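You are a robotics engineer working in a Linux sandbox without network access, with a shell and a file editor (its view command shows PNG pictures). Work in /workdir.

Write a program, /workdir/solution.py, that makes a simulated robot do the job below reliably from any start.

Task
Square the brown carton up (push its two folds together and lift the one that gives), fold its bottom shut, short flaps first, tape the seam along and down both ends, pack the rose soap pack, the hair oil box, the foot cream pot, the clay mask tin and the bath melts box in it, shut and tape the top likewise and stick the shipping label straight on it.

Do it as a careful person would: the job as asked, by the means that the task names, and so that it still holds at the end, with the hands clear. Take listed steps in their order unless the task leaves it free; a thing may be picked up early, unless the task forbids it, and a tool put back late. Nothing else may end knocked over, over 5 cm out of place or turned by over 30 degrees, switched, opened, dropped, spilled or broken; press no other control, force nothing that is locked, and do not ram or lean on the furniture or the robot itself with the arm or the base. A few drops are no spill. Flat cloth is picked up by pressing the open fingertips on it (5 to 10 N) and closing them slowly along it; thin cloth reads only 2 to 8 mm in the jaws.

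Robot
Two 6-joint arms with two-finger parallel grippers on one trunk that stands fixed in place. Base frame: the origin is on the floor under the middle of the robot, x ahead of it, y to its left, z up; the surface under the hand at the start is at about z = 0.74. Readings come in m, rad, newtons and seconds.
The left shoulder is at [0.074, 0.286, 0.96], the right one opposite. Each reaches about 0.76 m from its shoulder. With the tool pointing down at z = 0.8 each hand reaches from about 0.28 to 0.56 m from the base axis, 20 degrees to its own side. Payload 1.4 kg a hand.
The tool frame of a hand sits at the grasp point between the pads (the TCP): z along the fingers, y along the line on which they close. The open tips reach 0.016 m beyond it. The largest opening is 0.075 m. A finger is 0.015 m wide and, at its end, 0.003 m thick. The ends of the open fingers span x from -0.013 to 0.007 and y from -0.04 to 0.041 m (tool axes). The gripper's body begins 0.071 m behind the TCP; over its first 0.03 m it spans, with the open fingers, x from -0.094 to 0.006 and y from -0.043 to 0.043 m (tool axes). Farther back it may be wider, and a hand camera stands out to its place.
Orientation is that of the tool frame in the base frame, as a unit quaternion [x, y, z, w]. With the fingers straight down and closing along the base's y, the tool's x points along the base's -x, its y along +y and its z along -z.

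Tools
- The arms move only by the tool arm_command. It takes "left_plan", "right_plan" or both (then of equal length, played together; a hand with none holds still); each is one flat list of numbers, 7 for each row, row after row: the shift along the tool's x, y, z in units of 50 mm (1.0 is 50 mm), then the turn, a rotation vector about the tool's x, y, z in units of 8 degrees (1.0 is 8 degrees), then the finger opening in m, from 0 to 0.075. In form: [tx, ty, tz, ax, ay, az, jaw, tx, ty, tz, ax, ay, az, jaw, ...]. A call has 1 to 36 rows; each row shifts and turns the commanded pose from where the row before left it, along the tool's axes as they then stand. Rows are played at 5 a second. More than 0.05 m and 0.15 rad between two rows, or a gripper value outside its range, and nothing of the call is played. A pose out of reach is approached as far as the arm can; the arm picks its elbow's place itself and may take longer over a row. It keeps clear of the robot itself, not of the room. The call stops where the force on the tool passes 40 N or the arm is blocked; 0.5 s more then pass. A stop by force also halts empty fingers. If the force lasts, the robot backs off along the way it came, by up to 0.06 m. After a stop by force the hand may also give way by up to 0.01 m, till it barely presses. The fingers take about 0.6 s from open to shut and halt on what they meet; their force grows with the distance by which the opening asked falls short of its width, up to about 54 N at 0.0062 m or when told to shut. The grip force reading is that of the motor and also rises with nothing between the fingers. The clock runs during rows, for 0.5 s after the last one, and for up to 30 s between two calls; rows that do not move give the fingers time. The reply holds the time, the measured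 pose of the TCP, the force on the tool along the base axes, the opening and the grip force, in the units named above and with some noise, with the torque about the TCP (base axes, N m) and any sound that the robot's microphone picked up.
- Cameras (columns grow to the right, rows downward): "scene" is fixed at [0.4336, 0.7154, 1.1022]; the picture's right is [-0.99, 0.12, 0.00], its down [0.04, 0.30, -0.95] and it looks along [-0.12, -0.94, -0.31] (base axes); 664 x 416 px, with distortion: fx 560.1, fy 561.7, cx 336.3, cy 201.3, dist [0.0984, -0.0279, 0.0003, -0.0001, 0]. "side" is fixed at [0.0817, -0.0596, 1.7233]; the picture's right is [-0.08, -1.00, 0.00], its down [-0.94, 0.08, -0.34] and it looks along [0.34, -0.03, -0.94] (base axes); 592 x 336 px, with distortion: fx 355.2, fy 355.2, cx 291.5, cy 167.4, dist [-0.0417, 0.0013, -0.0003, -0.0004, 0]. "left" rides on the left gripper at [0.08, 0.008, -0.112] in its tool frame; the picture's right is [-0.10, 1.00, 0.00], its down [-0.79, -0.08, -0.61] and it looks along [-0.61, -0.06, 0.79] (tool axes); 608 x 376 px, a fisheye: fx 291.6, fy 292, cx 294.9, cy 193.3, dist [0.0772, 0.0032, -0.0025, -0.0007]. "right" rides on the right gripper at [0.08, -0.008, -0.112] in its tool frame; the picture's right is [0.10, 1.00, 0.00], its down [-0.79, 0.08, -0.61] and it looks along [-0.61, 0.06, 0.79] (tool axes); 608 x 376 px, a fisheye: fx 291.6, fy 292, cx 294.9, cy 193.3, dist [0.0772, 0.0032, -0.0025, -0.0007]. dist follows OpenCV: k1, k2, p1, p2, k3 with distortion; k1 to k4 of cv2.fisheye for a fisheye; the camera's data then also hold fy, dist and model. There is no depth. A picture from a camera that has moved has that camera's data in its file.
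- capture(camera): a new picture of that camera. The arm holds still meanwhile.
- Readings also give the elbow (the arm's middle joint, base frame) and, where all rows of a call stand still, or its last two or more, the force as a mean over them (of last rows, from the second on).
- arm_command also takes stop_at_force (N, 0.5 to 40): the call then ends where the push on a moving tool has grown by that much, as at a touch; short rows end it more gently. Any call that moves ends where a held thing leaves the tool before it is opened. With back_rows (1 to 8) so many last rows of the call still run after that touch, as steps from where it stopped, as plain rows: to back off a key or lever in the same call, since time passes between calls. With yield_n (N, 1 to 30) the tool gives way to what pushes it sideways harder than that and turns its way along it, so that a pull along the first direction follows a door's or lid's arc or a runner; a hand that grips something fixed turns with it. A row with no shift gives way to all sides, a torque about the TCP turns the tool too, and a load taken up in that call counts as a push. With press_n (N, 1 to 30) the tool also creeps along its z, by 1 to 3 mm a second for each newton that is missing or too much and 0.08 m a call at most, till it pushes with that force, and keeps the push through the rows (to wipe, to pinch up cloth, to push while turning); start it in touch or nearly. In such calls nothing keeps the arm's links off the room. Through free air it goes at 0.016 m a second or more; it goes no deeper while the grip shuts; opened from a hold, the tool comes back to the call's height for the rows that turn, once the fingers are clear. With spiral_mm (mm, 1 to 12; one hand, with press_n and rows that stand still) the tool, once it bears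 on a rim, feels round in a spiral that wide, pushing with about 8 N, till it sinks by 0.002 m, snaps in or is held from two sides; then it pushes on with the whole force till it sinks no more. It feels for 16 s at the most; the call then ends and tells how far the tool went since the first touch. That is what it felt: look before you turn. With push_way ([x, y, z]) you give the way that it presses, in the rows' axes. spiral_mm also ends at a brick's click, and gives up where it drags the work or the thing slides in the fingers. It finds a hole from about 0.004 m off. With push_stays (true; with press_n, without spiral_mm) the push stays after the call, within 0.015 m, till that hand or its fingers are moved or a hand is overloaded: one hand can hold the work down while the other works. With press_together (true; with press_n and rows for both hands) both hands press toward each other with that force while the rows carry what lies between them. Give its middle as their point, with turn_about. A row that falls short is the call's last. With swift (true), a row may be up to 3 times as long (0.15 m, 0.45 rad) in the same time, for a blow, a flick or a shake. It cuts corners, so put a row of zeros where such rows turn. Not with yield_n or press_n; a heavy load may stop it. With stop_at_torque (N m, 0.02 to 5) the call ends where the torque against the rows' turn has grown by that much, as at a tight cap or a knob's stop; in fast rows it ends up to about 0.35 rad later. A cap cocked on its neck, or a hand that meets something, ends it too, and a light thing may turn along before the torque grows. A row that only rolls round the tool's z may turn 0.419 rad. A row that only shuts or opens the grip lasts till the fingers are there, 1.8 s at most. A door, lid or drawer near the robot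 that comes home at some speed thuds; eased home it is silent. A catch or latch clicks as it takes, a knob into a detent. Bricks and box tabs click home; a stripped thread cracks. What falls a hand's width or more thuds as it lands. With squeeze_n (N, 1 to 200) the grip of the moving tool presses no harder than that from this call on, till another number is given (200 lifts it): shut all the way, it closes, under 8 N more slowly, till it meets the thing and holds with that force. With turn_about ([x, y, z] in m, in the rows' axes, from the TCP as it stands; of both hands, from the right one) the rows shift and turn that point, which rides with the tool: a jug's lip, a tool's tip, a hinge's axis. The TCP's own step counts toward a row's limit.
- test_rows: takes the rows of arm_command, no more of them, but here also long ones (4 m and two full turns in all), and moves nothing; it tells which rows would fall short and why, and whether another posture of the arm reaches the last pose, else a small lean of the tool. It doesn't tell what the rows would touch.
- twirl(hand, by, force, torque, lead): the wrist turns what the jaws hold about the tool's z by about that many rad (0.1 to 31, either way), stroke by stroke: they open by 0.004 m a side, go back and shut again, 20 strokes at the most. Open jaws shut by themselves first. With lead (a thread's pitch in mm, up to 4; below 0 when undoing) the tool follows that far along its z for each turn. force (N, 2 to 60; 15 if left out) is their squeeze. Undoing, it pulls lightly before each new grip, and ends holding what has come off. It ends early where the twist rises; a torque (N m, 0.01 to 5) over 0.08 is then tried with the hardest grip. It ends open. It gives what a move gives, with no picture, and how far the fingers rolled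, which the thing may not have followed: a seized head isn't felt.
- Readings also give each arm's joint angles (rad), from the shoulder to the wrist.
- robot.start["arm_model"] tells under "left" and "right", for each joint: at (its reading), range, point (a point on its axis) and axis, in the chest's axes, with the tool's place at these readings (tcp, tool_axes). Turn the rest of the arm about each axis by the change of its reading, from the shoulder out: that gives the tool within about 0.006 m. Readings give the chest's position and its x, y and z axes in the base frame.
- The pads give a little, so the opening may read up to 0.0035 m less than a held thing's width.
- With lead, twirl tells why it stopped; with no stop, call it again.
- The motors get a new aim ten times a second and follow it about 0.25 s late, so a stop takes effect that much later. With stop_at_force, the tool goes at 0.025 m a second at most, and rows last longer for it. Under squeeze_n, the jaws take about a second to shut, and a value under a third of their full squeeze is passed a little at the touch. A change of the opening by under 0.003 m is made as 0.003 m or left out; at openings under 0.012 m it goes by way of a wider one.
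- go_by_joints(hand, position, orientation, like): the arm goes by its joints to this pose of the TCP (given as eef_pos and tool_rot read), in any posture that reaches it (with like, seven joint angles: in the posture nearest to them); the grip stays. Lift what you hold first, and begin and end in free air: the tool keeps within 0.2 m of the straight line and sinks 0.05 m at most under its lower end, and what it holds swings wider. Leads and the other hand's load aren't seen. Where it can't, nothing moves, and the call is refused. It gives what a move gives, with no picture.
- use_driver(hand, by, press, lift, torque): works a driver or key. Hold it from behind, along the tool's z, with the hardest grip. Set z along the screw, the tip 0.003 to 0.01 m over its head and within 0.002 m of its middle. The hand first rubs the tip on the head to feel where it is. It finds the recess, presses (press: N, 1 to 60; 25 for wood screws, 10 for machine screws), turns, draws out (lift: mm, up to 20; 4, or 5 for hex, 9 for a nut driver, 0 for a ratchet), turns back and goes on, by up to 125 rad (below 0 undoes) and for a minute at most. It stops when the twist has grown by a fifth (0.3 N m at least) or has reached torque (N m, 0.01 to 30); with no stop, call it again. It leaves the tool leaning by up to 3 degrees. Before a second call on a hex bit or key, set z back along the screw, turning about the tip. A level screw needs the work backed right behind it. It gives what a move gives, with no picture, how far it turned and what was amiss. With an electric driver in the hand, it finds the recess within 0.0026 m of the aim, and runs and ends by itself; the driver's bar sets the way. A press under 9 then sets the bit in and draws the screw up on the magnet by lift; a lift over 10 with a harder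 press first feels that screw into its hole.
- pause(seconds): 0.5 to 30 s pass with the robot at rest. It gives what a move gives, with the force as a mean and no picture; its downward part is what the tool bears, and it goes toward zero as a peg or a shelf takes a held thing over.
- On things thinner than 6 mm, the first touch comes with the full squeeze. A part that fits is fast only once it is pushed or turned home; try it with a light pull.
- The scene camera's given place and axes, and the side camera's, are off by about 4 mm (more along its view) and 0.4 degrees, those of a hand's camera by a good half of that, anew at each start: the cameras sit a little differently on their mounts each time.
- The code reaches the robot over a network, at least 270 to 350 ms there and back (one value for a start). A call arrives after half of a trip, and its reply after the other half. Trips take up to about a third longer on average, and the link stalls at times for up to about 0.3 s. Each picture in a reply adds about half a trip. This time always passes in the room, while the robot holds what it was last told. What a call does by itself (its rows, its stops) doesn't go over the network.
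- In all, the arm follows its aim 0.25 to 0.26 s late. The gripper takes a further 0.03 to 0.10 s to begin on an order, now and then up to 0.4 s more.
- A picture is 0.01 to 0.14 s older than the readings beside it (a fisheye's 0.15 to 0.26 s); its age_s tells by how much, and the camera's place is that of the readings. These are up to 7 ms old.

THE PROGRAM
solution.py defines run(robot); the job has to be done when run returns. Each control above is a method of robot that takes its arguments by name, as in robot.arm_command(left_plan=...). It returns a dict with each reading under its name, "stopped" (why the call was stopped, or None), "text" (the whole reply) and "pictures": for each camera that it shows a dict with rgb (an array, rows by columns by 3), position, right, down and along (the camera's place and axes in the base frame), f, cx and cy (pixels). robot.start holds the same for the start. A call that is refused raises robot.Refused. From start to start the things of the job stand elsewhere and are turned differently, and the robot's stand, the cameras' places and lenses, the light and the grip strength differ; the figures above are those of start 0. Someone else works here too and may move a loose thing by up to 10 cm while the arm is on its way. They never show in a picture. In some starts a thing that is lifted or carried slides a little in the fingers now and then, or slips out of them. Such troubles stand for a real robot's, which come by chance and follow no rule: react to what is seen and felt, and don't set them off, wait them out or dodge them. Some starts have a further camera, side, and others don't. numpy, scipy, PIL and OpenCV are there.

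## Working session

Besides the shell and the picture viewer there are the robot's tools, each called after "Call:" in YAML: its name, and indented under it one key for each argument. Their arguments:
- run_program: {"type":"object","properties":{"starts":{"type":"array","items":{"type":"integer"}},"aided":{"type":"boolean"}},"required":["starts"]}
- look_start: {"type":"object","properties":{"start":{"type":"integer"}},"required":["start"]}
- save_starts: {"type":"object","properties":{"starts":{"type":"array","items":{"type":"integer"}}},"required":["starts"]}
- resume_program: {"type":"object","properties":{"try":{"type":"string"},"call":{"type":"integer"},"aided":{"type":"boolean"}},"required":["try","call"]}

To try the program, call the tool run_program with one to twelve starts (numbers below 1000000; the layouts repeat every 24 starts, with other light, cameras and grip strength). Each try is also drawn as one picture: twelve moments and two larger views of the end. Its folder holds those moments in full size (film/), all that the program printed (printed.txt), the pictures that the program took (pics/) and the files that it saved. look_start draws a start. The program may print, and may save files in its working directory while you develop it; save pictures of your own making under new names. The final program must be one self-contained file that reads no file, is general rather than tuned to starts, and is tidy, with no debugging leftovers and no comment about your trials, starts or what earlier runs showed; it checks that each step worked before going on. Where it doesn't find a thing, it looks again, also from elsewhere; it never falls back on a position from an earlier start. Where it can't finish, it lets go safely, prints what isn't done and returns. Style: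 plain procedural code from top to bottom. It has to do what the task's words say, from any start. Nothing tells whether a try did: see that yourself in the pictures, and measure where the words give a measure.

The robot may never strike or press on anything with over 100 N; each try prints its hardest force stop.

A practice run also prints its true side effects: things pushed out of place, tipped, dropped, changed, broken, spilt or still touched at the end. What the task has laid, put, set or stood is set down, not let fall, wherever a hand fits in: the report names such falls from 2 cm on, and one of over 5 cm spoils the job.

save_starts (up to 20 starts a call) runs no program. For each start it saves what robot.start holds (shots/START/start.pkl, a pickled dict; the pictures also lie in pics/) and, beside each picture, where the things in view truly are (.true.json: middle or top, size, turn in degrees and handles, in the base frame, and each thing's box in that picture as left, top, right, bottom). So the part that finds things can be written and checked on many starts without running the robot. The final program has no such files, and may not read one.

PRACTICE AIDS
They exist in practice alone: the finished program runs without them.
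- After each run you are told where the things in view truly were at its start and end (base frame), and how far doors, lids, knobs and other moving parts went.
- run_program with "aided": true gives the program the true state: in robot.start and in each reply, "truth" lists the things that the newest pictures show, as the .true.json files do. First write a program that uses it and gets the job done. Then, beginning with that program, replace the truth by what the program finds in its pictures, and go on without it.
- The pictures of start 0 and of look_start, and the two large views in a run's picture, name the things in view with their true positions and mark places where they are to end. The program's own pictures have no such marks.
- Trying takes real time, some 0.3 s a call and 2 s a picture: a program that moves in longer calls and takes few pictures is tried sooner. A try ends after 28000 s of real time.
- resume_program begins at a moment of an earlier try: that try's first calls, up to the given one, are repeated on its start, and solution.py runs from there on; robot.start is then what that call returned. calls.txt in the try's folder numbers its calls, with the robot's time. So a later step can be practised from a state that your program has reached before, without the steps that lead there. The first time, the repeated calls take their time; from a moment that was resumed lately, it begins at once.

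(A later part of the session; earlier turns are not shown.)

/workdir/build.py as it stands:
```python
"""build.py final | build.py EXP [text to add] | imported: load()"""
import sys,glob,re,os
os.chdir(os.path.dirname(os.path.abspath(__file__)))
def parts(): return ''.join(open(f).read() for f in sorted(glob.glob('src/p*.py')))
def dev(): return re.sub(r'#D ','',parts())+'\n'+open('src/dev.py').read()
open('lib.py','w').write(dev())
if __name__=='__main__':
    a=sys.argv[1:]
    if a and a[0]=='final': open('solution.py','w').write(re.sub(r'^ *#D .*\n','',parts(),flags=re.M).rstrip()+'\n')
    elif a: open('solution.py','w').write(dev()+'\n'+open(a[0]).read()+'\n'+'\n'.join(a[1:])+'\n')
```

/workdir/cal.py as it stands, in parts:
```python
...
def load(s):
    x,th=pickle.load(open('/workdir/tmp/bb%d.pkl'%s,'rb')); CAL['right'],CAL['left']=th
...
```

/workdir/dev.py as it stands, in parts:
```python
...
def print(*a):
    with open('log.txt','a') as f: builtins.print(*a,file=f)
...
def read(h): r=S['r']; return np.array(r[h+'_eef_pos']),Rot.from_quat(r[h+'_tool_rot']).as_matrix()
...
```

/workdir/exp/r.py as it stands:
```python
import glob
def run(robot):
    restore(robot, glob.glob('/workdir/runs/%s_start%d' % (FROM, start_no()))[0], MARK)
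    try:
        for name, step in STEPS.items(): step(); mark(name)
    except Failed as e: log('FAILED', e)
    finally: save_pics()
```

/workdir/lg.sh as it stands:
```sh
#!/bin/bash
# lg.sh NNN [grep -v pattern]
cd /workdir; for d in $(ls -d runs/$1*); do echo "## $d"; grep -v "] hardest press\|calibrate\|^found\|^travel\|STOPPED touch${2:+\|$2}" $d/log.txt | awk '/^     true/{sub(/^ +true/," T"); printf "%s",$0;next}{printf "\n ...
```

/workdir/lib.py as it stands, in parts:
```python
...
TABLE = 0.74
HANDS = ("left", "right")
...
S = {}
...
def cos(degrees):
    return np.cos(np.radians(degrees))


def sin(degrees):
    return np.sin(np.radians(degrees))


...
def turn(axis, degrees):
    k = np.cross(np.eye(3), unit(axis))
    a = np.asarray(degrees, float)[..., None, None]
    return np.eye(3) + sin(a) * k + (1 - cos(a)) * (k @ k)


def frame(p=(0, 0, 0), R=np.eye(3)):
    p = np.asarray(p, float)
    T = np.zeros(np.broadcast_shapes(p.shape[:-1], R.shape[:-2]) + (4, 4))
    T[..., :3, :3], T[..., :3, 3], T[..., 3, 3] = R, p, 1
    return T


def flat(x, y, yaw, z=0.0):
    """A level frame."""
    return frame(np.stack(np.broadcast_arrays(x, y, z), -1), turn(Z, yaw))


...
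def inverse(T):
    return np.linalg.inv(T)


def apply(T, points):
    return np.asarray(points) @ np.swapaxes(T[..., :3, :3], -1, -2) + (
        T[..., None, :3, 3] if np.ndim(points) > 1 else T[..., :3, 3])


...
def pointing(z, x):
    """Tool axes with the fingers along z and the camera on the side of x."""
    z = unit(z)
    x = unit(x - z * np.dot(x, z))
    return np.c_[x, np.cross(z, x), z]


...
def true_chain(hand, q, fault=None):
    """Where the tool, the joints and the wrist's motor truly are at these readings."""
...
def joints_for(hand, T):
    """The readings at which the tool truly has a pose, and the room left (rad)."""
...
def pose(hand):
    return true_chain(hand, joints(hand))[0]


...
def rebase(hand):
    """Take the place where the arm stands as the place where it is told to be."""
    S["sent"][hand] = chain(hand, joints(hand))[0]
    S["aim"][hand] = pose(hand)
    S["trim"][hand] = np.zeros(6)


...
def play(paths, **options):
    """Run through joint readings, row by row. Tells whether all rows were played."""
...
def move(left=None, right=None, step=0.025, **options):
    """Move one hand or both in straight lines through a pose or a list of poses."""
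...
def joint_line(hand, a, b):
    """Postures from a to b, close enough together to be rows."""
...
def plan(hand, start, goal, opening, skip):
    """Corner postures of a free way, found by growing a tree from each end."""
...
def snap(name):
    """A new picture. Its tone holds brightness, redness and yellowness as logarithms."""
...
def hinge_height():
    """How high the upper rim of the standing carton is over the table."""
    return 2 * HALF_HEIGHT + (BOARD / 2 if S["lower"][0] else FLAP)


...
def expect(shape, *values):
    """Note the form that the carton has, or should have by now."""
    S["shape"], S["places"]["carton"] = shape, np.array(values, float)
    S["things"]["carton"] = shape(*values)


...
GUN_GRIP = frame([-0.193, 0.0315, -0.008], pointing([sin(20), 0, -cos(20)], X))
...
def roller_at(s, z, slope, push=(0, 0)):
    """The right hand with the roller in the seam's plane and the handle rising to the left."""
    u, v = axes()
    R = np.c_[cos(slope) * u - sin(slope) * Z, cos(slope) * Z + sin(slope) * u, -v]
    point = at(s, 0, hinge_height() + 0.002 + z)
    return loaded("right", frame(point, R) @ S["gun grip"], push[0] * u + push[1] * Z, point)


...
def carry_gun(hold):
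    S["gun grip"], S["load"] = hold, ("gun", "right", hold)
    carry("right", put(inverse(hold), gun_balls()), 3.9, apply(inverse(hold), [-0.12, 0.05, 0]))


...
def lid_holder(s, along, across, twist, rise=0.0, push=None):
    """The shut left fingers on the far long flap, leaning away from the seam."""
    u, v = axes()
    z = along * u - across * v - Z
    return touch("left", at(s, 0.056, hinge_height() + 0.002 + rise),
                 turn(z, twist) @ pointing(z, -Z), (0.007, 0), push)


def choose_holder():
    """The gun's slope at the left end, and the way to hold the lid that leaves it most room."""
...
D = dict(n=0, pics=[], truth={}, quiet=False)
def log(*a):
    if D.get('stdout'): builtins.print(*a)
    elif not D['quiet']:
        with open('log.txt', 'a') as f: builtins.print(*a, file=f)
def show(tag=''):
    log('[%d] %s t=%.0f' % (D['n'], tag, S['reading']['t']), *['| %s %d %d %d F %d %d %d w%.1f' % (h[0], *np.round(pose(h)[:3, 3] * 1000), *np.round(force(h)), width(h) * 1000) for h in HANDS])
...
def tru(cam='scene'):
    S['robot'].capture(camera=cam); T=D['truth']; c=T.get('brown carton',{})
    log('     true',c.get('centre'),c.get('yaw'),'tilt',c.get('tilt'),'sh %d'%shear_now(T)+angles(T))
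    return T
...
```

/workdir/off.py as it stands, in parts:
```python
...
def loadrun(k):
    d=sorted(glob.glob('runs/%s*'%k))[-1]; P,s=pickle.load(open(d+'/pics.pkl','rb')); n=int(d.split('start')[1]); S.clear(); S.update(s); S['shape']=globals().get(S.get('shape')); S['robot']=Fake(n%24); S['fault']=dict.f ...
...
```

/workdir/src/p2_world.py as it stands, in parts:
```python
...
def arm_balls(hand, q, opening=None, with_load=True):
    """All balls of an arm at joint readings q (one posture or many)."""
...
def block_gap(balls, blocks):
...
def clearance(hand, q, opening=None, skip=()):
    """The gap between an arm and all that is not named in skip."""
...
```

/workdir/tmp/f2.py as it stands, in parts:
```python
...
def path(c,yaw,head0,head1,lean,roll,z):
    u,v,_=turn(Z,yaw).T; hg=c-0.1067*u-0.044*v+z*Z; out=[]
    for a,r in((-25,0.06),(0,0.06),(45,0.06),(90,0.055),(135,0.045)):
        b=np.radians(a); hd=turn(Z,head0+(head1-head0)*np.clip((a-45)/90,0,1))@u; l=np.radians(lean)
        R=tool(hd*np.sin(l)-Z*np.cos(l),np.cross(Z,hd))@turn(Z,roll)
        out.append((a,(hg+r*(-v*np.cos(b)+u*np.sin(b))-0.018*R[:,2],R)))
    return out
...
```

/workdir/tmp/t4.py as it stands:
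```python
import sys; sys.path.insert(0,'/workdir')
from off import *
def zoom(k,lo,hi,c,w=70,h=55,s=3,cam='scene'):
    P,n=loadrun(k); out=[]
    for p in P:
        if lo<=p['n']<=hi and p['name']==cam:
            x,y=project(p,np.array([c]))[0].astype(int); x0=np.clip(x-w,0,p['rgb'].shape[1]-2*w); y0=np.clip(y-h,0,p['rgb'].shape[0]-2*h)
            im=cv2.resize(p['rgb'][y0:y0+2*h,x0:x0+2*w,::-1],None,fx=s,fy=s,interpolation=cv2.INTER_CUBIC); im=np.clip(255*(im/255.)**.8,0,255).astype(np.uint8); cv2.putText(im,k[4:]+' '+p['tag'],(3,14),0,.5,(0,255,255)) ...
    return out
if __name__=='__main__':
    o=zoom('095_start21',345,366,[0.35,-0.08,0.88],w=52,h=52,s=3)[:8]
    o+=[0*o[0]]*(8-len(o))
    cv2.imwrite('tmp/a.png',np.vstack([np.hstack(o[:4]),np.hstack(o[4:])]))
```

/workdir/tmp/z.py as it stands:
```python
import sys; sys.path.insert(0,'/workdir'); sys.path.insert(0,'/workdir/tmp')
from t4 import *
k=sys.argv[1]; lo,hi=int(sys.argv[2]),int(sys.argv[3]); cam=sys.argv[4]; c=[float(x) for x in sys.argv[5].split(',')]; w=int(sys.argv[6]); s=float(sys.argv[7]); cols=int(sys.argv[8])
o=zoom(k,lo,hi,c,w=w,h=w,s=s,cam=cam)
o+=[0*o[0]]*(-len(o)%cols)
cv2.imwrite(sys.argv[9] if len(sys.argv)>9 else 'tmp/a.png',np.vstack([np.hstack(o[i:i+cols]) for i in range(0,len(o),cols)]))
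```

View /workdir/tmp/a.png

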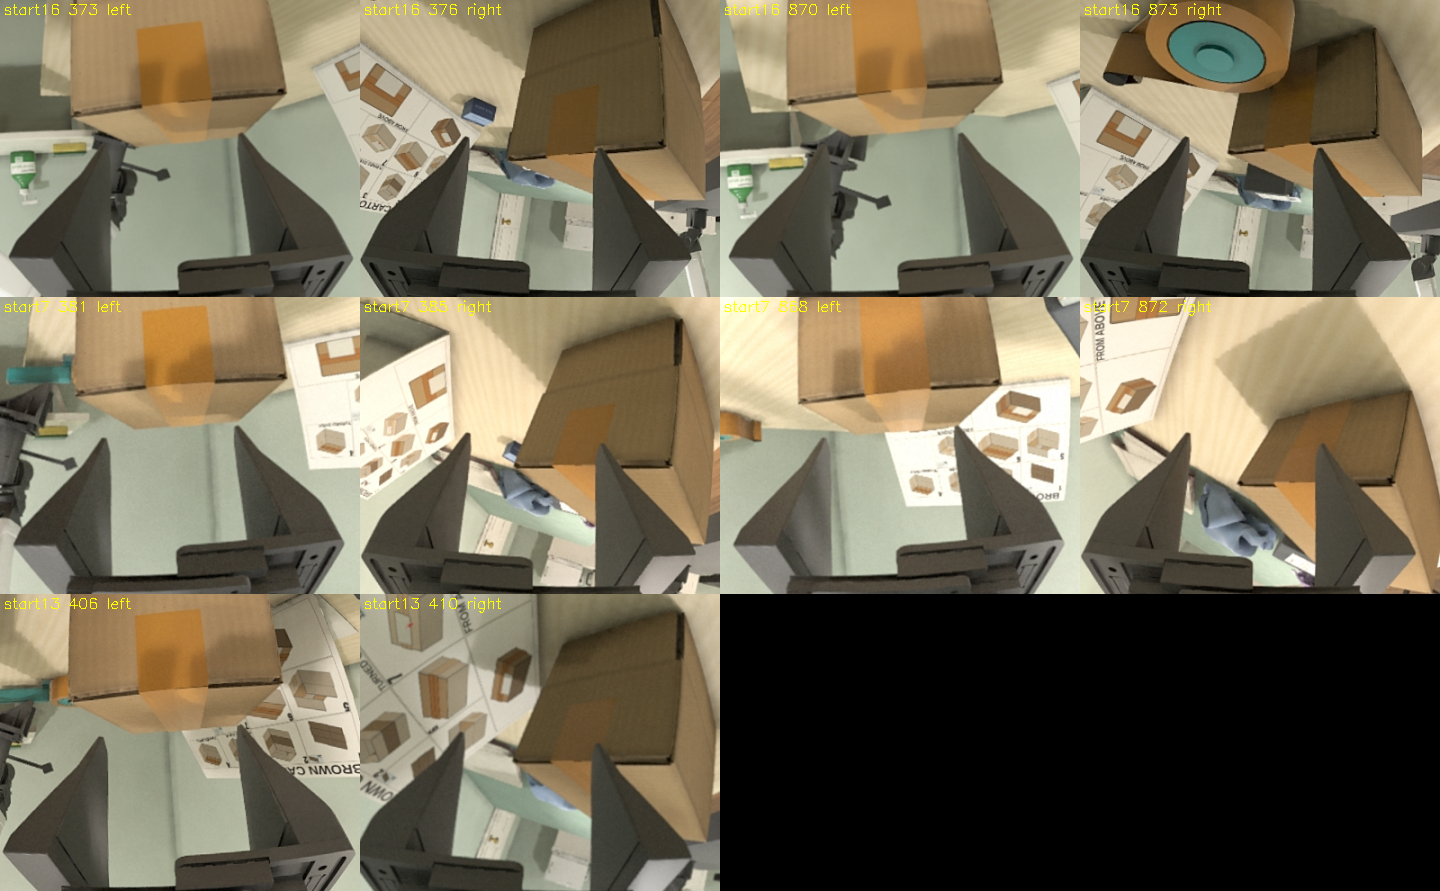

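```bash
cd /workdir; for s in 20 0 9; do awk '/down t=/,/steep 55/' runs/095_start$s/log.txt | cut -c1-150 | head -12; done; cat > tmp/t5.py <<'EOF'
import sys; sys.path.insert(0,'/workdir'); sys.path.insert(0,'/workdir/tmp')
from t4 import *
o=zoom('095_start20',340,362,[0.38,-0.05,0.86],w=130,h=100,s=1.4)[:4]+zoom('095_start0',350,375,[0.38,-0.05,0.86],w=130,h=100,s=1.4)[:4]
o+=[0*o[0]]*(-len(o)%4)
cv2.imwrite('tmp/a.png',np.vstack([np.hstack(o[i:i+4]) for i in range(0,len(o),4)]))
EOF
python3 tmp/t5.py; sed -n 348,356p runs/095_start20/calls.txt
```

```text
[139] down t=342 | l 439 -99 967 F 3 -1 4 w3.5 | r 242 -423 1029 F 0 0 -1 w0.0
     true [0.315, -0.195, 0.865] -60.0 tilt 90 sh 82 bB=-2
   seen [  0.389  -0.165 -62.163  85.291   0.697   0.303   2.16   -2.093] 0.71 err 3 0 yaw -2.2 sh 82 bB=-2
travel right 2 corners 10 rows
   seen [  0.385  -0.167 -60.393  84.42    2.938   0.821  -7.679   1.284] 0.75 err -1 -2 yaw -0.4 sh 82 bB=-2
[156] begun t=362 | l 440 -98 967 F 0 0 3 w3.2 | r 427 -251 960 F 3 0 2 w2.4
     true [0.321, -0.21, 0.865] -60.0 tilt 90 sh 89 bB=-2 rB=20
travel left 2 corners 20 rows
[161] bent t=373 | l 238 416 1033 F 1 0 -1 w30.4 | r 412 -228 940 F -1 1 4 w2.4
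     true [0.318, -0.207, 0.864] -61.0 tilt 90 sh 88 bB=-2 rB=54
   seen [  0.382  -0.181 -59.8    89.524   8.03   28.58   -7.792  -0.128] 0.71 err -1 -1 yaw 0.2 sh 88 bB=-2 rB=29
travel right 2 corners 6 rows
[129] down t=323 | l 410 -99 968 F 3 -3 3 w3.4 | r 241 -421 1031 F 0 -1 0 w0.0
     true [0.283, -0.183, 0.864] -59.0 tilt 90 sh 77 bB=-3
   seen [  0.356  -0.156 -60.639  78.566  -1.561  -1.702  -2.657   2.598] 0.69 err 0 3 yaw -1.6 sh 77 bB=-3
travel right 2 corners 9 rows
   seen [  0.355  -0.156 -59.542  77.012  -0.837  -1.068  -5.224   1.138] 0.74 err -1 2 yaw -0.5 sh 77 bB=-3
[146] begun t=342 | l 410 -98 968 F -1 0 2 w3.2 | r 401 -248 960 F 3 1 4 w2.6
     true [0.295, -0.211, 0.864] -59.0 tilt 90 sh 88 bB=-2 rB=22
travel left 3 corners 22 rows
[151] bent t=354 | l 241 420 1033 F 1 1 1 w30.4 | r 386 -227 939 F -1 0 4 w2.6
     true [0.292, -0.211, 0.864] -60.0 tilt 90 sh 89 bB=-8 rB=56
   seen [  0.361  -0.171 -59.817  88.874  -0.528   1.348  -8.769   2.198] 0.65 err -2 4 yaw -0.8 sh 88 bB=-8 rB=30
travel right 2 corners 6 rows
[142] down t=355 | l 433 -94 968 F 3 -3 0 w3.2 | r 241 -421 1028 F 1 0 1 w0.0
     true [0.322, -0.21, 0.864] -59.0 tilt 90 sh 90
   seen [  0.391  -0.166 -59.845  91.605  -2.819  -1.18   -0.508   2.134] 0.72 err 4 4 yaw -0.8 sh 90
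travel right 2 corners 10 rows
   seen [  0.388  -0.17  -58.597  91.58    0.825  -0.141  -3.616   0.289] 0.84 err 0 -1 yaw 0.4 sh 90
[159] begun t=375 | l 434 -93 967 F 0 -1 1 w3.2 | r 424 -245 960 F 4 0 1 w2.5
     true [0.318, -0.207, 0.865] -60.0 tilt 91 sh 89 rB=21
travel left 2 corners 21 rows
[164] bent t=386 | l 235 413 1032 F 1 1 1 w30.1 | r 410 -222 940 F 0 1 3 w2.5
     true [0.315, -0.204, 0.864] -59.0 tilt 90 sh 89 rB=55
   seen [  0.38   -0.17  -57.73   89.658   1.829  29.427  -4.078  -0.986] 0.73 err -1 -1 yaw 0.3 sh 88 rB=29
travel right 2 corners 6 rows
348 674.8 s arm_command
349 675.2 s capture
350 676.6 s arm_command
351 678.7 s arm_command
352 680.6 s arm_command
353 685.3 s arm_command
354 687.2 s arm_command
355 688.5 s arm_command
356 688.8 s capture
```

View /workdir/tmp/a.png

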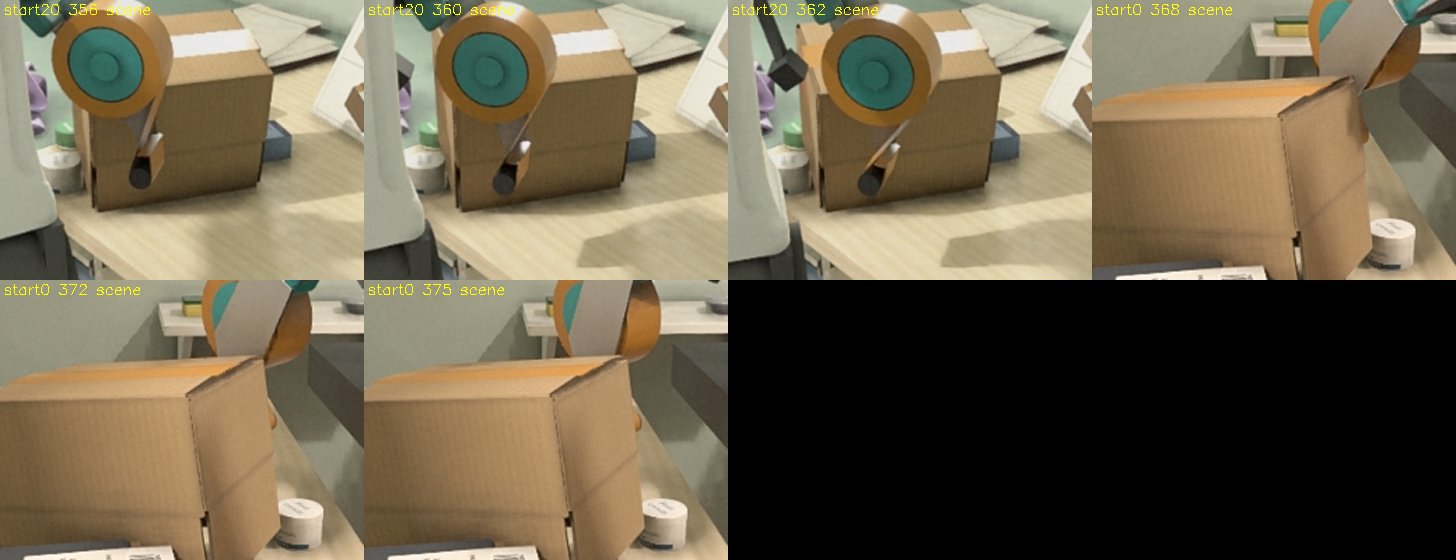

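```bash
cd /workdir; python3 build.py >/dev/null; sed -n 60,117p src/p2_world.py; cat > tmp/t6.py <<'EOF'
import sys; sys.path.insert(0,'/workdir')
from off import *
import re
for n in (20,0,21,16):
    d='runs/095_start%d'%n; s,_=pickle.load(open(d+'/mark_ready5.pkl','rb')); S.clear(); S.update(s); S['shape']=standing
    L=open(d+'/log.txt').read(); L=L[L.index('== ready5'):]; L1=L[:L.index('held t=')]
    v=np.array(re.findall(r'seen \[([^\]]*)\]',L1)[-1].split(),float); expect(standing,*v); del S['things']['gun']; carry_gun(GUN_GRIP)
    slope,how=choose_holder(); S['aim']['right']=roller_at(-0.128,-0.052,slope); S['aim']['left']=lid_holder(*how,0.04)
    print(n,how,[l for l in L[L.index('] down t='):].splitlines() if l.startswith('travel')][0])
    T=frame([0.24,0.42,1.03],pointing([0.3,0.1,-1],-X)); a=joints_for('left',S['aim']['left'])[0]; b=joints_for('left',T)[0]
    C=plan('left',a,b,0.0,()); q=np.vstack([joint_line('left',x,y) for x,y in zip(C,C[1:])])
    print(len(C),np.degrees(a).round(),'start clear',clearance('left',a[None],0.0,()))
    print('  carton gap',(1000*block_gap(arm_balls('left',q,0.0),S['things']['carton'])).round()[:14]); print('  z',(1000*(true_chain('left',q)[0][:,2,3]-TABLE-hinge_height())).round()[:14])
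EOF
python3 tmp/t6.py
```

```text
def put(T, balls):
    places = apply(T, balls[:, :3])
    return np.concatenate([places, np.broadcast_to(balls[:, 3:], places[..., :1].shape)], -1)


def arm_balls(hand, q, opening=None, with_load=True):
    """All balls of an arm at joint readings q (one posture or many)."""
    T, places = true_chain(hand, q)
    own = hand_balls(max(S["jaw"][hand], width(hand)) if opening is None else opening)
    if with_load and S["held"][hand] is not None:
        own = np.vstack([own, S["held"][hand]])
    t = np.linspace(0, 1, 7)[:, None]
    links = np.concatenate([places[..., [k], :] * (1 - t) + places[..., [k + 1], :] * t
                            for k in (1, 2, 3)], -2)
    links = np.concatenate([links, np.full(links[..., :1].shape, 0.047)], -1)
    motor = np.concatenate([places[..., 5:, :], np.full(places[..., 5:, :1].shape, 0.033)], -1)
    return np.concatenate([put(T, own), links, motor], -2)


def block_gap(balls, blocks):
    gap = np.full(balls.shape[:-2], 1.0)
    for T, half, is_round in blocks:
        local = np.abs((balls[..., :3] - T[:3, 3]) @ T[:3, :3])
        if is_round:
            local[..., 0], local[..., 1] = np.hypot(local[..., 0], local[..., 1]), 0
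        out = local - half
        away = np.linalg.norm(np.maximum(out, 0), axis=-1) + np.minimum(out.max(-1), 0)
        gap = np.minimum(gap, (away - balls[..., 3]).min(-1))
    return gap


def ball_gap(balls, others):
    each = balls.reshape(-1, 4)
    gaps = (cdist(each[:, :3], others[:, :3]) - others[:, 3]).min(1) - each[:, 3]
    return gaps.reshape(balls.shape[:-1]).min(-1)


def clearance(hand, q, opening=None, skip=()):
    """The gap between an arm and all that is not named in skip."""
    balls = arm_balls(hand, q, opening)
    blocks = [b for name, some in S["things"].items() if name not in skip for b in some]
    gap = block_gap(balls, blocks + ROBOT_FRAME + S["room"])
    camera_as_read = put(chain(hand, q)[0], np.array([[0.085, 0, -0.119, 0.025]]))
    gap = np.minimum(gap, block_gap(camera_as_read, ROBOT_FRAME))
    if "table" not in skip:
        gap = np.minimum(gap, (balls[..., 2] - balls[..., 3]).min(-1) - TABLE)
    if "arm" not in skip:
        gap = np.minimum(gap, ball_gap(balls, arm_balls(OTHER[hand], joints(OTHER[hand]))) - 0.02)
    return gap


def ease(hand, poses, opening=None, skip=()):
    """How comfortable each pose is, in metres of clearance or of reach."""
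    q, room = joints_for(hand, np.asarray(poses))
    return np.minimum(room * 0.1, clearance(hand, q, opening, skip))


holder [(0.025, 33), (0.025, 24), (0.02, 15)]
20 [ -0.085   1.3     1.4   -80.   ] travel left 2 corners 19 rows
2 [27. 42. 71. 40. 32. 26.] start clear [0.029]
  carton gap [ 45.  65.  91. 121. 151. 182. 213. 244. 275. 305. 334. 363. 390. 416.]
  z [ 57.  63.  69.  75.  80.  85.  89.  93.  97. 100. 104. 107. 110. 112.]
holder [(0.025, 33), (0.025, 24), (0.018, 15)]
0 [ -0.05   0.8    1.   -80.  ] travel left 2 corners 22 rows
2 [33. 48. 53. 51. 40. 17.] start clear [0.026]
  carton gap [ 48.  67.  90. 113. 138. 164. 190. 216. 242. 267. 292. 316. 339. 361.]
  z [ 61.  69.  77.  84.  90.  96. 102. 107. 111. 115. 118. 121. 123. 124.]
holder [(0.025, 33), (0.025, 24), (0.016, 15)]
21 [ -0.05   0.8    0.6  -40.  ] travel left 2 corners 23 rows
2 [40. 34. 70. 40. 59. -0.] start clear [0.028]
  carton gap [ 48.  65.  87. 109. 134. 159. 184. 210. 235. 259. 283. 306. 328. 349.]
  z [ 64.  70.  76.  82.  87.  92.  96. 101. 104. 108. 111. 113. 115. 117.]
holder [(0.023, 33), (0.024, 24), (0.016, 15)]
16 [ -0.085   1.3     1.    -40.   ] travel left 2 corners 18 rows
2 [32. 26. 91. 28. 38. -3.] start clear [0.033]
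  carton gap [ 47.  66.  94. 124. 155. 187. 218. 249. 279. 308. 336. 363. 388. 400.]
  z [ 60.  64.  69.  73.  77.  81.  85.  88.  92.  95.  99. 102. 106. 109.]
```

```bash
cd /workdir; cat > tmp/x2.py <<'EOF'
def a():
    L=open('/workdir/runs/095_start20/log.txt').read(); L=L[L.index('== ready5'):]; L1=L[:L.index('held t=')]
    v=np.array(re.findall(r'seen \[([^\]]*)\]',L1)[-1].split(),float); expect(standing,*v); del S['things']['gun']; carry_gun(GUN_GRIP)
    S['reading']=S['robot'].start; D['n']=350; S['jaw'].update(left=0.0,right=0.0)
    for h in HANDS: rebase(h)
    slope,how=choose_holder()
    def look(): show(); snap('scene'); snap('left'); tru(); log(apply(inverse(flat(*v[:3],TABLE+hinge_height())),apply(pose('left'),0.016*Z)))
    look()
    move(right=roller_at(-0.128, -0.052, slope), step=0.008); look()
    move(left=lid_holder(*how, 0.04)); look()
    T=frame([0.24,0.42,1.03],pointing([0.3,0.1,-1],-X)); q=joint_line('left',joints_for('left',S['aim']['left'])[0],joints_for('left',T)[0])
    for k in (0,2,4): play({'left':q[k:k+2]}); look()
EOF
python3 build.py exp/r.py "FROM='095';MARK='ready5';STEPS=dict(a=lambda:a())" "$(cat tmp/x2.py)"
```

```text
(no output)
```

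Call:
resume_program:
  try: "095_start20"
  call: 350
  aided: true

```text
start 20: the program ran to its end; ended at 693 s after 23 calls; force stops 0; side effects: order gun is still touched; picture: runs/099_start20/film.png
truly, at the start (base frame, m): brown carton middle [0.464, -0.145, 0.742], turned -70.0 degrees; rose soap pack middle [0.452, 0.07, 0.754], turned -65.0 degrees; brown carton inside top [0.424, -0.159, 0.818], turned -70.0 degrees; hair oil box middle [0.439, 0.172, 0.757], turned 12.0 degrees; foot cream pot middle [0.335, 0.149, 0.759], turned -119.0 degrees; clay mask tin middle [0.413, 0.253, 0.754], turned -99.0 degrees; bath melts box middle [0.601, 0.05, 0.758], turned 72.0 degrees; shipping label middle [0.571, 0.207, 0.815], turned -88.0 degrees; brown carton left bottom flap middle [0.376, -0.145, 0.748], turned to 0.0 degrees (shut 90.0, open 0.0); brown carton front bottom flap middle [0.383, -0.174, 0.742], turned to 0.0 degrees (shut 90.0, open 0.0); brown carton left wall middle [0.454, -0.116, 0.748], turned to 2.0 degrees (shut 90.0, open 0.0); label feeder middle [0.597, 0.208, 0.777], turned -88.0 degrees; purple face cloth middle [0.402, 0.435, 0.768], its own corners [[0.425, 0.547, 0.743], [0.46, 0.43, 0.745], [0.368, 0.321, 0.743], [0.466, 0.452, 0.786]], 21% lying open; brown carton back bottom flap middle [0.434, -0.315, 0.751], turned to 0.0 degrees (shut 90.0, open 0.0); brown carton left top flap middle [0.531, -0.088, 0.748], turned to 0.0 degrees (shut 90.0, open 0.0); brown carton front top flap middle [0.545, -0.115, 0.742], turned to 0.0 degrees (shut 90.0, open 0.0)
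truly, at the end (base frame, m): brown carton middle [0.464, -0.215, 0.864], turned -12.0 degrees; rose soap pack middle [0.452, 0.07, 0.754], turned -65.0 degrees; brown carton inside top [0.481, -0.14, 0.906], turned -12.0 degrees; hair oil box middle [0.439, 0.172, 0.757], turned 12.0 degrees; foot cream pot middle [0.335, 0.149, 0.759], turned -119.0 degrees; clay mask tin middle [0.413, 0.253, 0.754], turned -99.0 degrees; bath melts box middle [0.601, 0.05, 0.758], turned 72.0 degrees; shipping label middle [0.571, 0.207, 0.815], turned -88.0 degrees; teal tape gun middle [0.28, -0.019, 0.993], turned -58.0 degrees; brown carton left wall middle [0.377, -0.117, 0.864], turned to 89.4 degrees (shut 90.0, open 0.0); brown carton left bottom flap middle [0.414, -0.126, 0.908], turned to 89.9 degrees (shut 90.0, open 0.0); brown carton back wall middle [0.499, -0.065, 0.864], turned to 90.6 degrees (shut 90.0, open 0.0); brown carton back bottom flap middle [0.49, -0.103, 0.912], turned to 90.2 degrees (shut 90.0, open 0.0); label feeder middle [0.597, 0.208, 0.777], turned -88.0 degrees; brown carton left top flap middle [0.377, -0.117, 0.782], turned to -0.0 degrees (shut 90.0, open 0.0); brown carton back top flap middle [0.498, -0.066, 0.778], turned to 1.3 degrees (shut 90.0, open 0.0)
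truly, parts that move: brown carton left bottom flap turns from 90 (shut) to 0 (open) degrees: 0 at the start, -0.2 to 126.4 on the way, 89.9 at the end; brown carton front bottom flap turns from 90 (shut) to 0 (open) degrees: 0 at the start, -2.6 to 90.3 on the way, 90.2 at the end; brown carton left wall turns from 90 (shut) to 0 (open) degrees: 2 at the start, 2 to 131.5 on the way, 89.4 at the end; brown carton back bottom flap turns from 90 (shut) to 0 (open) degrees: 0 at the start, -15.9 to 90.3 on the way, 90.2 at the end; brown carton left top flap turns from 90 (shut) to 0 (open) degrees: 0 at the start, 0 to 0 on the way, -0 at the end; brown carton front top flap turns from 90 (shut) to 0 (open) degrees: 0 at the start, -1 to 2.1 on the way, 0.3 at the end; brown carton back wall turns from 90 (shut) to 0 (open) degrees: 178 at the start, 48.5 to 178 on the way, 90.6 at the end; brown carton right bottom flap turns from 90 (shut) to 0 (open) degrees: -0 at the start, -0.2 to 127.3 on the way, 89.9 at the end
```

```bash
cd /workdir; ./lg.sh 099; python3 tmp/z.py 099_start20 324 452 scene 0.38,-0.1,0.9 90 1.6 6; python3 tmp/z.py 099_start20 324 452 left 0.42,-0.09,0.9 180 0.8 6 tmp/b.png; python3 -c "
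import cv2,numpy as np; cv2.imwrite('tmp/a.png',np.vstack([cv2.imread('tmp/a.png'),cv2.imread('tmp/b.png')]))"
```

```text
## runs/099_start20

holder [(0.025, 33), (0.025, 24), (0.025, 15)]
[350] t=677 | l 427 -82 915 F -3 1 24 w0.0 | r 250 43 996 F -4 4 -5 w21.7 T [0.34, -0.217, 0.864] -53.0 tilt 90 sh 89 bT=-2
[-0.044 0.059 -0.004]
[354] t=680 | l 428 -83 915 F -2 2 23 w0.0 | r 251 53 993 F -4 2 -3 w21.7 T [0.34, -0.218, 0.864] -53.0 tilt 90 sh 89 bT=-2
[-0.044 0.059 -0.003]
[358] t=683 | l 430 -62 926 F 6 -5 4 w0.0 | r 251 50 994 F -3 3 -4 w21.7 T [0.385, -0.217, 0.873] -38.0 tilt 91 sh 89
[-0.058 0.076 0.005]
[362] t=686 | l 435 6 938 F 4 -1 0 w0.0 | r 255 33 998 F 0 0 -3 w21.7 T [0.464, -0.215, 0.864] -12.0 tilt 90 sh 89
[-0.11 0.123 0.016]
[366] t=689 | l 441 66 966 F 4 -1 0 w0.0 | r 255 33 997 F 0 0 -3 w21.7 T [0.464, -0.215, 0.864] -12.0 tilt 90 sh 89
[-0.154 0.167 0.043]
[370] t=692 | l 436 129 991 F 3 -1 1 w0.0 | r 255 33 997 F -1 -1 -3 w21.7 T [0.464, -0.215, 0.864] -12.0 tilt 90 sh 89
[-0.208 0.203 0.068]
== a5 at call 373 t=692 
```

View /workdir/tmp/a.png

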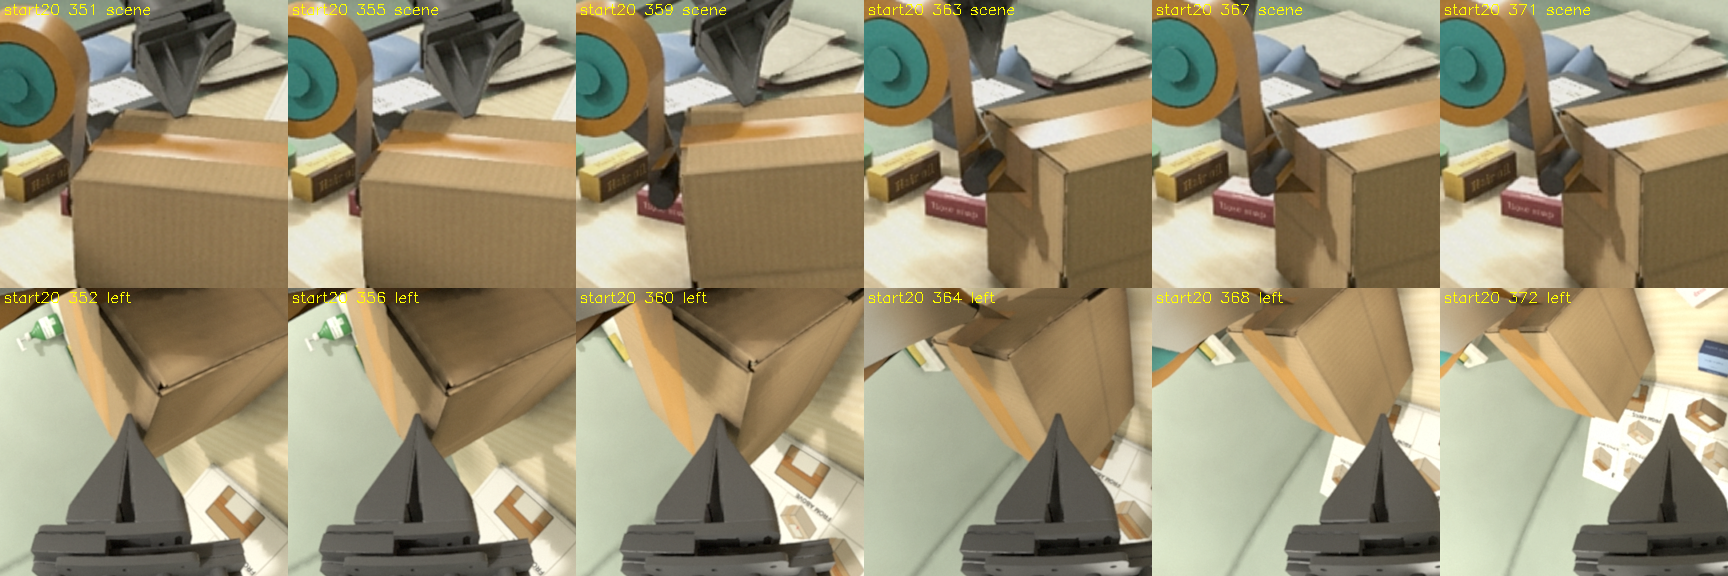

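```bash
cd /workdir; sed -i "s/D\['n'\]=350/D['n']=352/; /move(right=roller_at/d; /move(left=lid_holder/d; s/joints_for('left',S\['aim'\]\['left'\])\[0\]/joints('left')/" tmp/x2.py; python3 build.py exp/r.py "FROM='095';MARK='ready5';STEPS=dict(a=lambda:a())" "$(cat tmp/x2.py)"
```

```text
(no output)
```

Call:
resume_program:
  try: "095_start20"
  call: 352
  aided: true

```text
start 20: the program ran to its end; ended at 691 s after 15 calls; force stops 0; side effects: order carton back bottom is still touched; order gun is still touched; picture: runs/100_start20/film.png
truly, at the start (base frame, m): brown carton middle [0.464, -0.145, 0.742], turned -70.0 degrees; rose soap pack middle [0.452, 0.07, 0.754], turned -65.0 degrees; brown carton inside top [0.424, -0.159, 0.818], turned -70.0 degrees; hair oil box middle [0.439, 0.172, 0.757], turned 12.0 degrees; foot cream pot middle [0.335, 0.149, 0.759], turned -119.0 degrees; clay mask tin middle [0.413, 0.253, 0.754], turned -99.0 degrees; bath melts box middle [0.601, 0.05, 0.758], turned 72.0 degrees; shipping label middle [0.571, 0.207, 0.815], turned -88.0 degrees; brown carton left bottom flap middle [0.376, -0.145, 0.748], turned to 0.0 degrees (shut 90.0, open 0.0); brown carton front bottom flap middle [0.383, -0.174, 0.742], turned to 0.0 degrees (shut 90.0, open 0.0); brown carton left wall middle [0.454, -0.116, 0.748], turned to 2.0 degrees (shut 90.0, open 0.0); label feeder middle [0.597, 0.208, 0.777], turned -88.0 degrees; purple face cloth middle [0.402, 0.435, 0.768], its own corners [[0.425, 0.547, 0.743], [0.46, 0.43, 0.745], [0.368, 0.321, 0.743], [0.466, 0.452, 0.786]], 21% lying open; brown carton back bottom flap middle [0.434, -0.315, 0.751], turned to 0.0 degrees (shut 90.0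, open 0.0); brown carton left top flap middle [0.531, -0.088, 0.748], turned to 0.0 degrees (shut 90.0, open 0.0); brown carton front top flap middle [0.545, -0.115, 0.742], turned to 0.0 degrees (shut 90.0, open 0.0)
truly, at the end (base frame, m): brown carton middle [0.43, -0.014, 0.896], turned -28.0 degrees; rose soap pack middle [0.452, 0.07, 0.754], turned -65.0 degrees; brown carton inside top [0.479, 0.036, 0.949], turned -28.0 degrees; hair oil box middle [0.439, 0.172, 0.757], turned 12.0 degrees; foot cream pot middle [0.335, 0.149, 0.759], turned -119.0 degrees; clay mask tin middle [0.413, 0.253, 0.754], turned -99.0 degrees; bath melts box middle [0.601, 0.05, 0.758], turned 71.0 degrees; shipping label middle [0.571, 0.207, 0.815], turned -88.0 degrees; brown carton back bottom flap middle [0.501, 0.065, 0.961], turned to 90.1 degrees (shut 90.0, open 0.0); brown carton left bottom flap middle [0.423, 0.065, 0.974], turned to 89.9 degrees (shut 90.0, open 0.0); teal tape gun middle [0.27, 0.016, 0.978], turned -50.0 degrees; brown carton back wall middle [0.512, 0.113, 0.923], turned to 90.7 degrees (shut 90.0, open 0.0); brown carton left wall middle [0.382, 0.097, 0.946], turned to 89.3 degrees (shut 90.0, open 0.0); brown carton front bottom flap middle [0.46, 0.002, 0.947], turned to 90.2 degrees (shut 90.0, open 0.0); brown carton right bottom flap middle [0.537, 0.004, 0.927], turned to 89.9 degrees (shut 90.0, open 0.0); brown carton back top flap middle [0.494, 0.141, 0.843], turned to 0.3 degrees (shut 90.0, open 0.0)
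truly, parts that move: brown carton left bottom flap turns from 90 (shut) to 0 (open) degrees: 0 at the start, 0 to 90 on the way, 89.9 at the end; brown carton front bottom flap turns from 90 (shut) to 0 (open) degrees: 0 at the start, 0 to 90.2 on the way, 90.2 at the end; brown carton left wall turns from 90 (shut) to 0 (open) degrees: 2 at the start, 2 to 89.3 on the way, 89.3 at the end; brown carton back bottom flap turns from 90 (shut) to 0 (open) degrees: 0 at the start, 0 to 90.3 on the way, 90.1 at the end; brown carton left top flap turns from 90 (shut) to 0 (open) degrees: 0 at the start, 0 to 0.2 on the way, 0.2 at the end; brown carton front top flap turns from 90 (shut) to 0 (open) degrees: 0 at the start, 0 to 0 on the way, 0 at the end; brown carton back wall turns from 90 (shut) to 0 (open) degrees: 90.7 at the start, 90.7 to 90.7 on the way, 90.7 at the end; brown carton right bottom flap turns from 90 (shut) to 0 (open) degrees: 90 at the start, 89.9 to 90 on the way, 89.9 at the end
```

```bash
cd /workdir; ./lg.sh 100; python3 tmp/z.py 100_start20 324 452 scene 0.38,-0.1,0.9 90 1.6 4; python3 tmp/z.py 100_start20 324 452 left 0.42,-0.09,0.9 180 0.8 4 tmp/b.png; python3 -c "
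import cv2,numpy as np; cv2.imwrite('tmp/a.png',np.vstack([cv2.imread('tmp/a.png'),cv2.imread('tmp/b.png')]))"
```

```text
## runs/100_start20

holder [(0.025, 33), (0.025, 24), (0.025, 15)]
[352] t=681 | l 433 -82 953 F -1 0 -2 w0.0 | r 243 59 998 F 0 -3 -4 w21.7 T [0.341, -0.211, 0.891] -52.0 tilt 93 sh 89
[-0.041 0.064 0.034]
[356] t=684 | l 457 -21 972 F 6 -1 -1 w0.0 | r 243 60 998 F 0 -3 -3 w21.7 T [0.392, -0.163, 0.905] -44.0 tilt 89 sh 89
[-0.075 0.122 0.052]
 [360] heard: snap
[360] t=687 | l 475 43 988 F 6 0 -1 w0.0 | r 242 62 998 F -1 -3 -4 w21.7 T [0.43, -0.102, 0.913] -38.0 tilt 86 sh 89
[-0.115 0.177 0.067]
[364] t=690 | l 473 114 999 F 5 0 0 w0.0 | r 242 63 998 F 0 -3 -4 w21.7 T [0.43, -0.015, 0.896] -28.0 tilt 80 sh 89
[-0.173 0.22 0.077]
== a5 at call 367 t=690 
```

View /workdir/tmp/a.png

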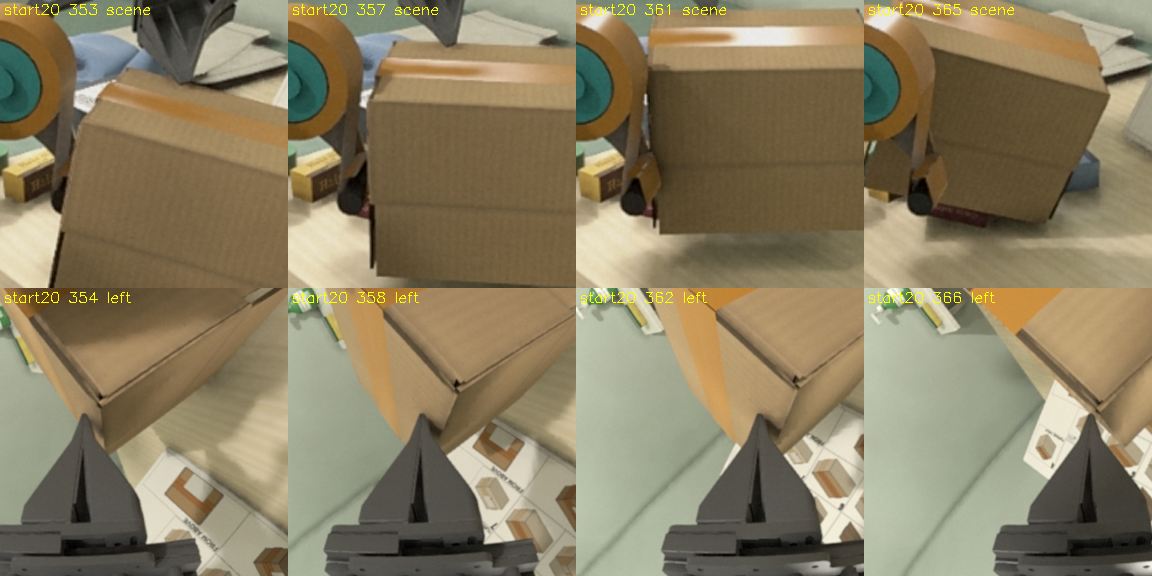

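```bash
cd /workdir; cat > tmp/t7.py <<'EOF'
import sys; sys.path.insert(0,'/workdir')
from off import *
for k in sys.argv[1:]:
    P,n=loadrun(k)
    for p in P:
        if p['name']!='scene': continue
        G=true_chain('right',p['arms']['right'][0])[0]@inverse(S['gun grip']); C=flat(*S['places']['carton'][:3],TABLE+hinge_height()+0.002); L=inverse(C)@G
        ax=-L[:3,2]; T=p['truth']; g=T.get('teal tape gun',{}); w=T.get('brown carton left wall',{})
        print(k,p['n'],(1000*L[:3,3]).round(),'slope %.1f'%np.degrees(np.arctan2(-L[2,0],L[0,0])),'yaw %.1f'%np.degrees(np.arctan2(-ax[0],ax[1])),'tilt %.1f'%np.degrees(np.arcsin(ax[2])),'| gun',g.get('yaw'),g.get('tilt'),(1000*apply(inverse(G),g['centre'])).round() if g else '','wall',w.get('now'),(1000*apply(inverse(C),w['centre'])).round() if w else '','C',T.get('brown carton',{}).get('yaw'),'%.1f'%S['places']['carton'][2])
print(g)
EOF
python3 tmp/t7.py 097_start21 099_start20
```

```text
097_start21 270 [271.  81. -54.] slope -177.2 yaw 85.9 tilt -88.5 | gun 41.0 0 [-142.   37.  -90.] wall 87.4 [-93.  -3. -49.] C -53.0 -52.8
097_start21 281 [180.  -6.  19.] slope 90.9 yaw -0.9 tilt -0.2 | gun -34.0 90 [-139.   50.   -1.] wall 87.4 [-93.  -3. -49.] C -53.0 -52.8
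097_start21 318 [-75.  -9.  11.] slope 32.0 yaw -1.2 tilt -0.3 | gun -54.0 90 [-139.   51.    0.] wall 87.4 [-106.   -3.  -49.] C -52.0 -52.8
097_start21 329 [-123.   -3.  -10.] slope 34.2 yaw 1.1 tilt -0.5 | gun -51.0 90 [-140.   47.   -1.] wall 87.4 [-106.  -15.  -50.] C -52.0 -52.8
097_start21 340 [-113.    1.  -47.] slope 32.9 yaw 0.5 tilt 0.2 | gun -51.0 91 [-142.   44.   -0.] wall 87.4 [-106.  -15.  -50.] C -52.0 -52.8
097_start21 344 [-124.    2.  -52.] slope 34.1 yaw 1.1 tilt 0.1 | gun -51.0 91 [-139.   47.    0.] wall 87.4 [-101.  -16.  -50.] C -51.0 -52.8
097_start21 346 [-126.    2.  -52.] slope 34.2 yaw 1.1 tilt 0.1 | gun -51.0 90 [-138.   47.    1.] wall 87.4 [-101.   -7.  -49.] C -51.0 -52.8
099_start20 351 [-114.   -0.  -47.] slope 32.6 yaw 1.4 tilt 0.7 | gun -51.0 91 [-140.   45.   -1.] wall 89.4 [-105.   -5.  -49.] C -53.0 -53.1
099_start20 355 [-114.   -0.  -41.] slope 29.1 yaw -0.1 tilt -0.7 | gun -53.0 90 [-140.   46.   -0.] wall 89.4 [-104.   -6.  -49.] C -53.0 -53.1
099_start20 359 [-109.   -3.  -37.] slope 27.6 yaw -0.5 tilt -1.2 | gun -54.0 89 [-138.   46.   -0.] wall 89.4 [-95.   1. -48.] C -39.0 -53.1
099_start20 363 [-81. -24. -12.] slope 20.6 yaw -4.2 tilt -2.6 | gun -58.0 88 [-137.   47.   -1.] wall 89.4 [-56.   8. -49.] C -12.0 -53.1
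099_start20 367 [-81. -24. -12.] slope 20.4 yaw -4.2 tilt -2.7 | gun -58.0 87 [-138.   47.   -1.] wall 89.4 [-56.   8. -49.] C -12.0 -53.1
099_start20 371 [-81. -24. -12.] slope 20.4 yaw -4.3 tilt -2.8 | gun -58.0 87 [-138.   47.   -1.] wall 89.4 [-56.   8. -49.] C -12.0 -53.1
{'name': 'teal tape gun', 'centre': [0.28, -0.019, 0.993], 'size': [0.307, 0.125, 0.058], 'yaw': -58.0, 'tilt': 87, 'foot_top_z': [0.877, 1.109], 'handles': [[0.23, 0.059, 1.011]]}
```

```bash
cd /workdir; cat > tmp/t7.py <<'EOF'
import sys; sys.path.insert(0,'/workdir')
from off import *
for k in sys.argv[1:]:
    P,n=loadrun(k)
    for p in P:
        T=p['truth']; g=T.get('teal tape gun',{}); w=T.get('brown carton left wall',{})
        if p['name']!='scene' or not g.get('handles'): continue
        G=true_chain('right',p['arms']['right'][0])[0]@inverse(S['gun grip']); C=flat(*S['places']['carton'][:3],TABLE+hinge_height()+0.002); L=inverse(C)@G
        c,h=apply(inverse(C),g['centre']),apply(inverse(C),g['handles'][0]); d=h-c
        if g['tilt']==0: e=turn(Z,-g['yaw'])@(np.array(g['handles'][0])-g['centre']); print('lying',e,np.degrees(np.arctan2(e[1],-e[0]))); continue
        sl=np.degrees(np.arctan2(d[2],-d[0]))+13.5
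        roller=c+0.1415*np.array([cos(sl),0,-sin(sl)])-0.0515*np.array([sin(sl),0,cos(sl)])
        print(k,p['n'],(1000*L[:3,3]).round(),'slope %.1f'%np.degrees(np.arctan2(-L[2,0],L[0,0])),'true %.1f'%sl,(1000*roller).round(),'wall',(1000*apply(inverse(C),w['centre'])).round() if w else '')
EOF
python3 tmp/t7.py 097_start21 099_start20 098_start21
```

```text
lying [-0.094 -0.018  0.   ] -10.809050179660225
097_start21 281 [180.  -6.  19.] slope 90.9 true 93.1 [173.  -5.  19.] wall [-93.  -3. -49.]
097_start21 318 [-75.  -9.  11.] slope 32.0 true 33.7 [-77.  -7.   7.] wall [-106.   -3.  -49.]
097_start21 329 [-123.   -3.  -10.] slope 34.2 true 37.0 [-130.   -2.  -18.] wall [-106.  -15.  -50.]
097_start21 340 [-113.    1.  -47.] slope 32.9 true 37.7 [-128.   -0.  -60.] wall [-106.  -15.  -50.]
097_start21 344 [-124.    2.  -52.] slope 34.1 true 37.7 [-132.   -0.  -62.] wall [-101.  -16.  -50.]
097_start21 346 [-126.    2.  -52.] slope 34.2 true 37.7 [-132.   -0.  -63.] wall [-101.   -7.  -49.]
099_start20 351 [-114.   -0.  -47.] slope 32.6 true 37.2 [-126.   -3.  -61.] wall [-105.   -5.  -49.]
099_start20 355 [-114.   -0.  -41.] slope 29.1 true 33.8 [-125.    2.  -55.] wall [-104.   -6.  -49.]
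099_start20 359 [-109.   -3.  -37.] slope 27.6 true 32.4 [-118.    0.  -51.] wall [-95.   1. -48.]
099_start20 363 [-81. -24. -12.] slope 20.6 true 25.0 [-86. -10. -26.] wall [-56.   8. -49.]
099_start20 367 [-81. -24. -12.] slope 20.4 true 24.4 [-85. -10. -25.] wall [-56.   8. -49.]
099_start20 371 [-81. -24. -12.] slope 20.4 true 24.5 [-85. -10. -26.] wall [-56.   8. -49.]
098_start21 357 [-127.    2.  -61.] slope 33.6 true 37.1 [-134.    1.  -71.] wall [-101.   -7.  -49.]
098_start21 360 [-125.   -0.  -70.] slope 33.0 true 36.2 [-131.   -0.  -79.] wall [-101.   -7.  -49.]
098_start21 362 [-127.    0.  -79.] slope 32.8 true 36.4 [-134.    1.  -89.] wall [-101.   -7.  -49.]
098_start21 365 [-127.   -0.  -82.] slope 40.4 true 43.1 [-135.   -2.  -90.] wall [-101.   -7.  -49.]
098_start21 369 [-127.   -1.  -82.] slope 45.3 true 48.8 [-137.   -1.  -91.] wall [-101.   -7.  -49.]
098_start21 373 [-128.   -0.  -82.] slope 50.4 true 53.8 [-139.   -1.  -90.] wall [-101.   -7.  -49.]
098_start21 376 [-127.   -0.  -81.] slope 54.1 true 57.2 [-137.    0.  -88.] wall [-98.  -8. -49.]
098_start21 378 [-127.    0.  -80.] slope 57.8 true 61.3 [-140.   -0.  -87.] wall [-93.  -8. -49.]
098_start21 380 [-128.    0.  -79.] slope 61.9 true 65.3 [-141.    0.  -85.] wall [-88.  -8. -49.]
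098_start21 382 [-130.   -0.  -83.] slope 66.0 true 69.4 [-143.   -1.  -89.] wall [-79.  -9. -49.]
098_start21 384 [-132.   -1.  -85.] slope 69.7 true 73.3 [-146.   -1.  -89.] wall [-72. -10. -49.]
098_start21 386 [-184.   -2.   48.] slope 70.7 true 73.6 [-193.   -2.   43.] wall [-72. -10. -49.]
```

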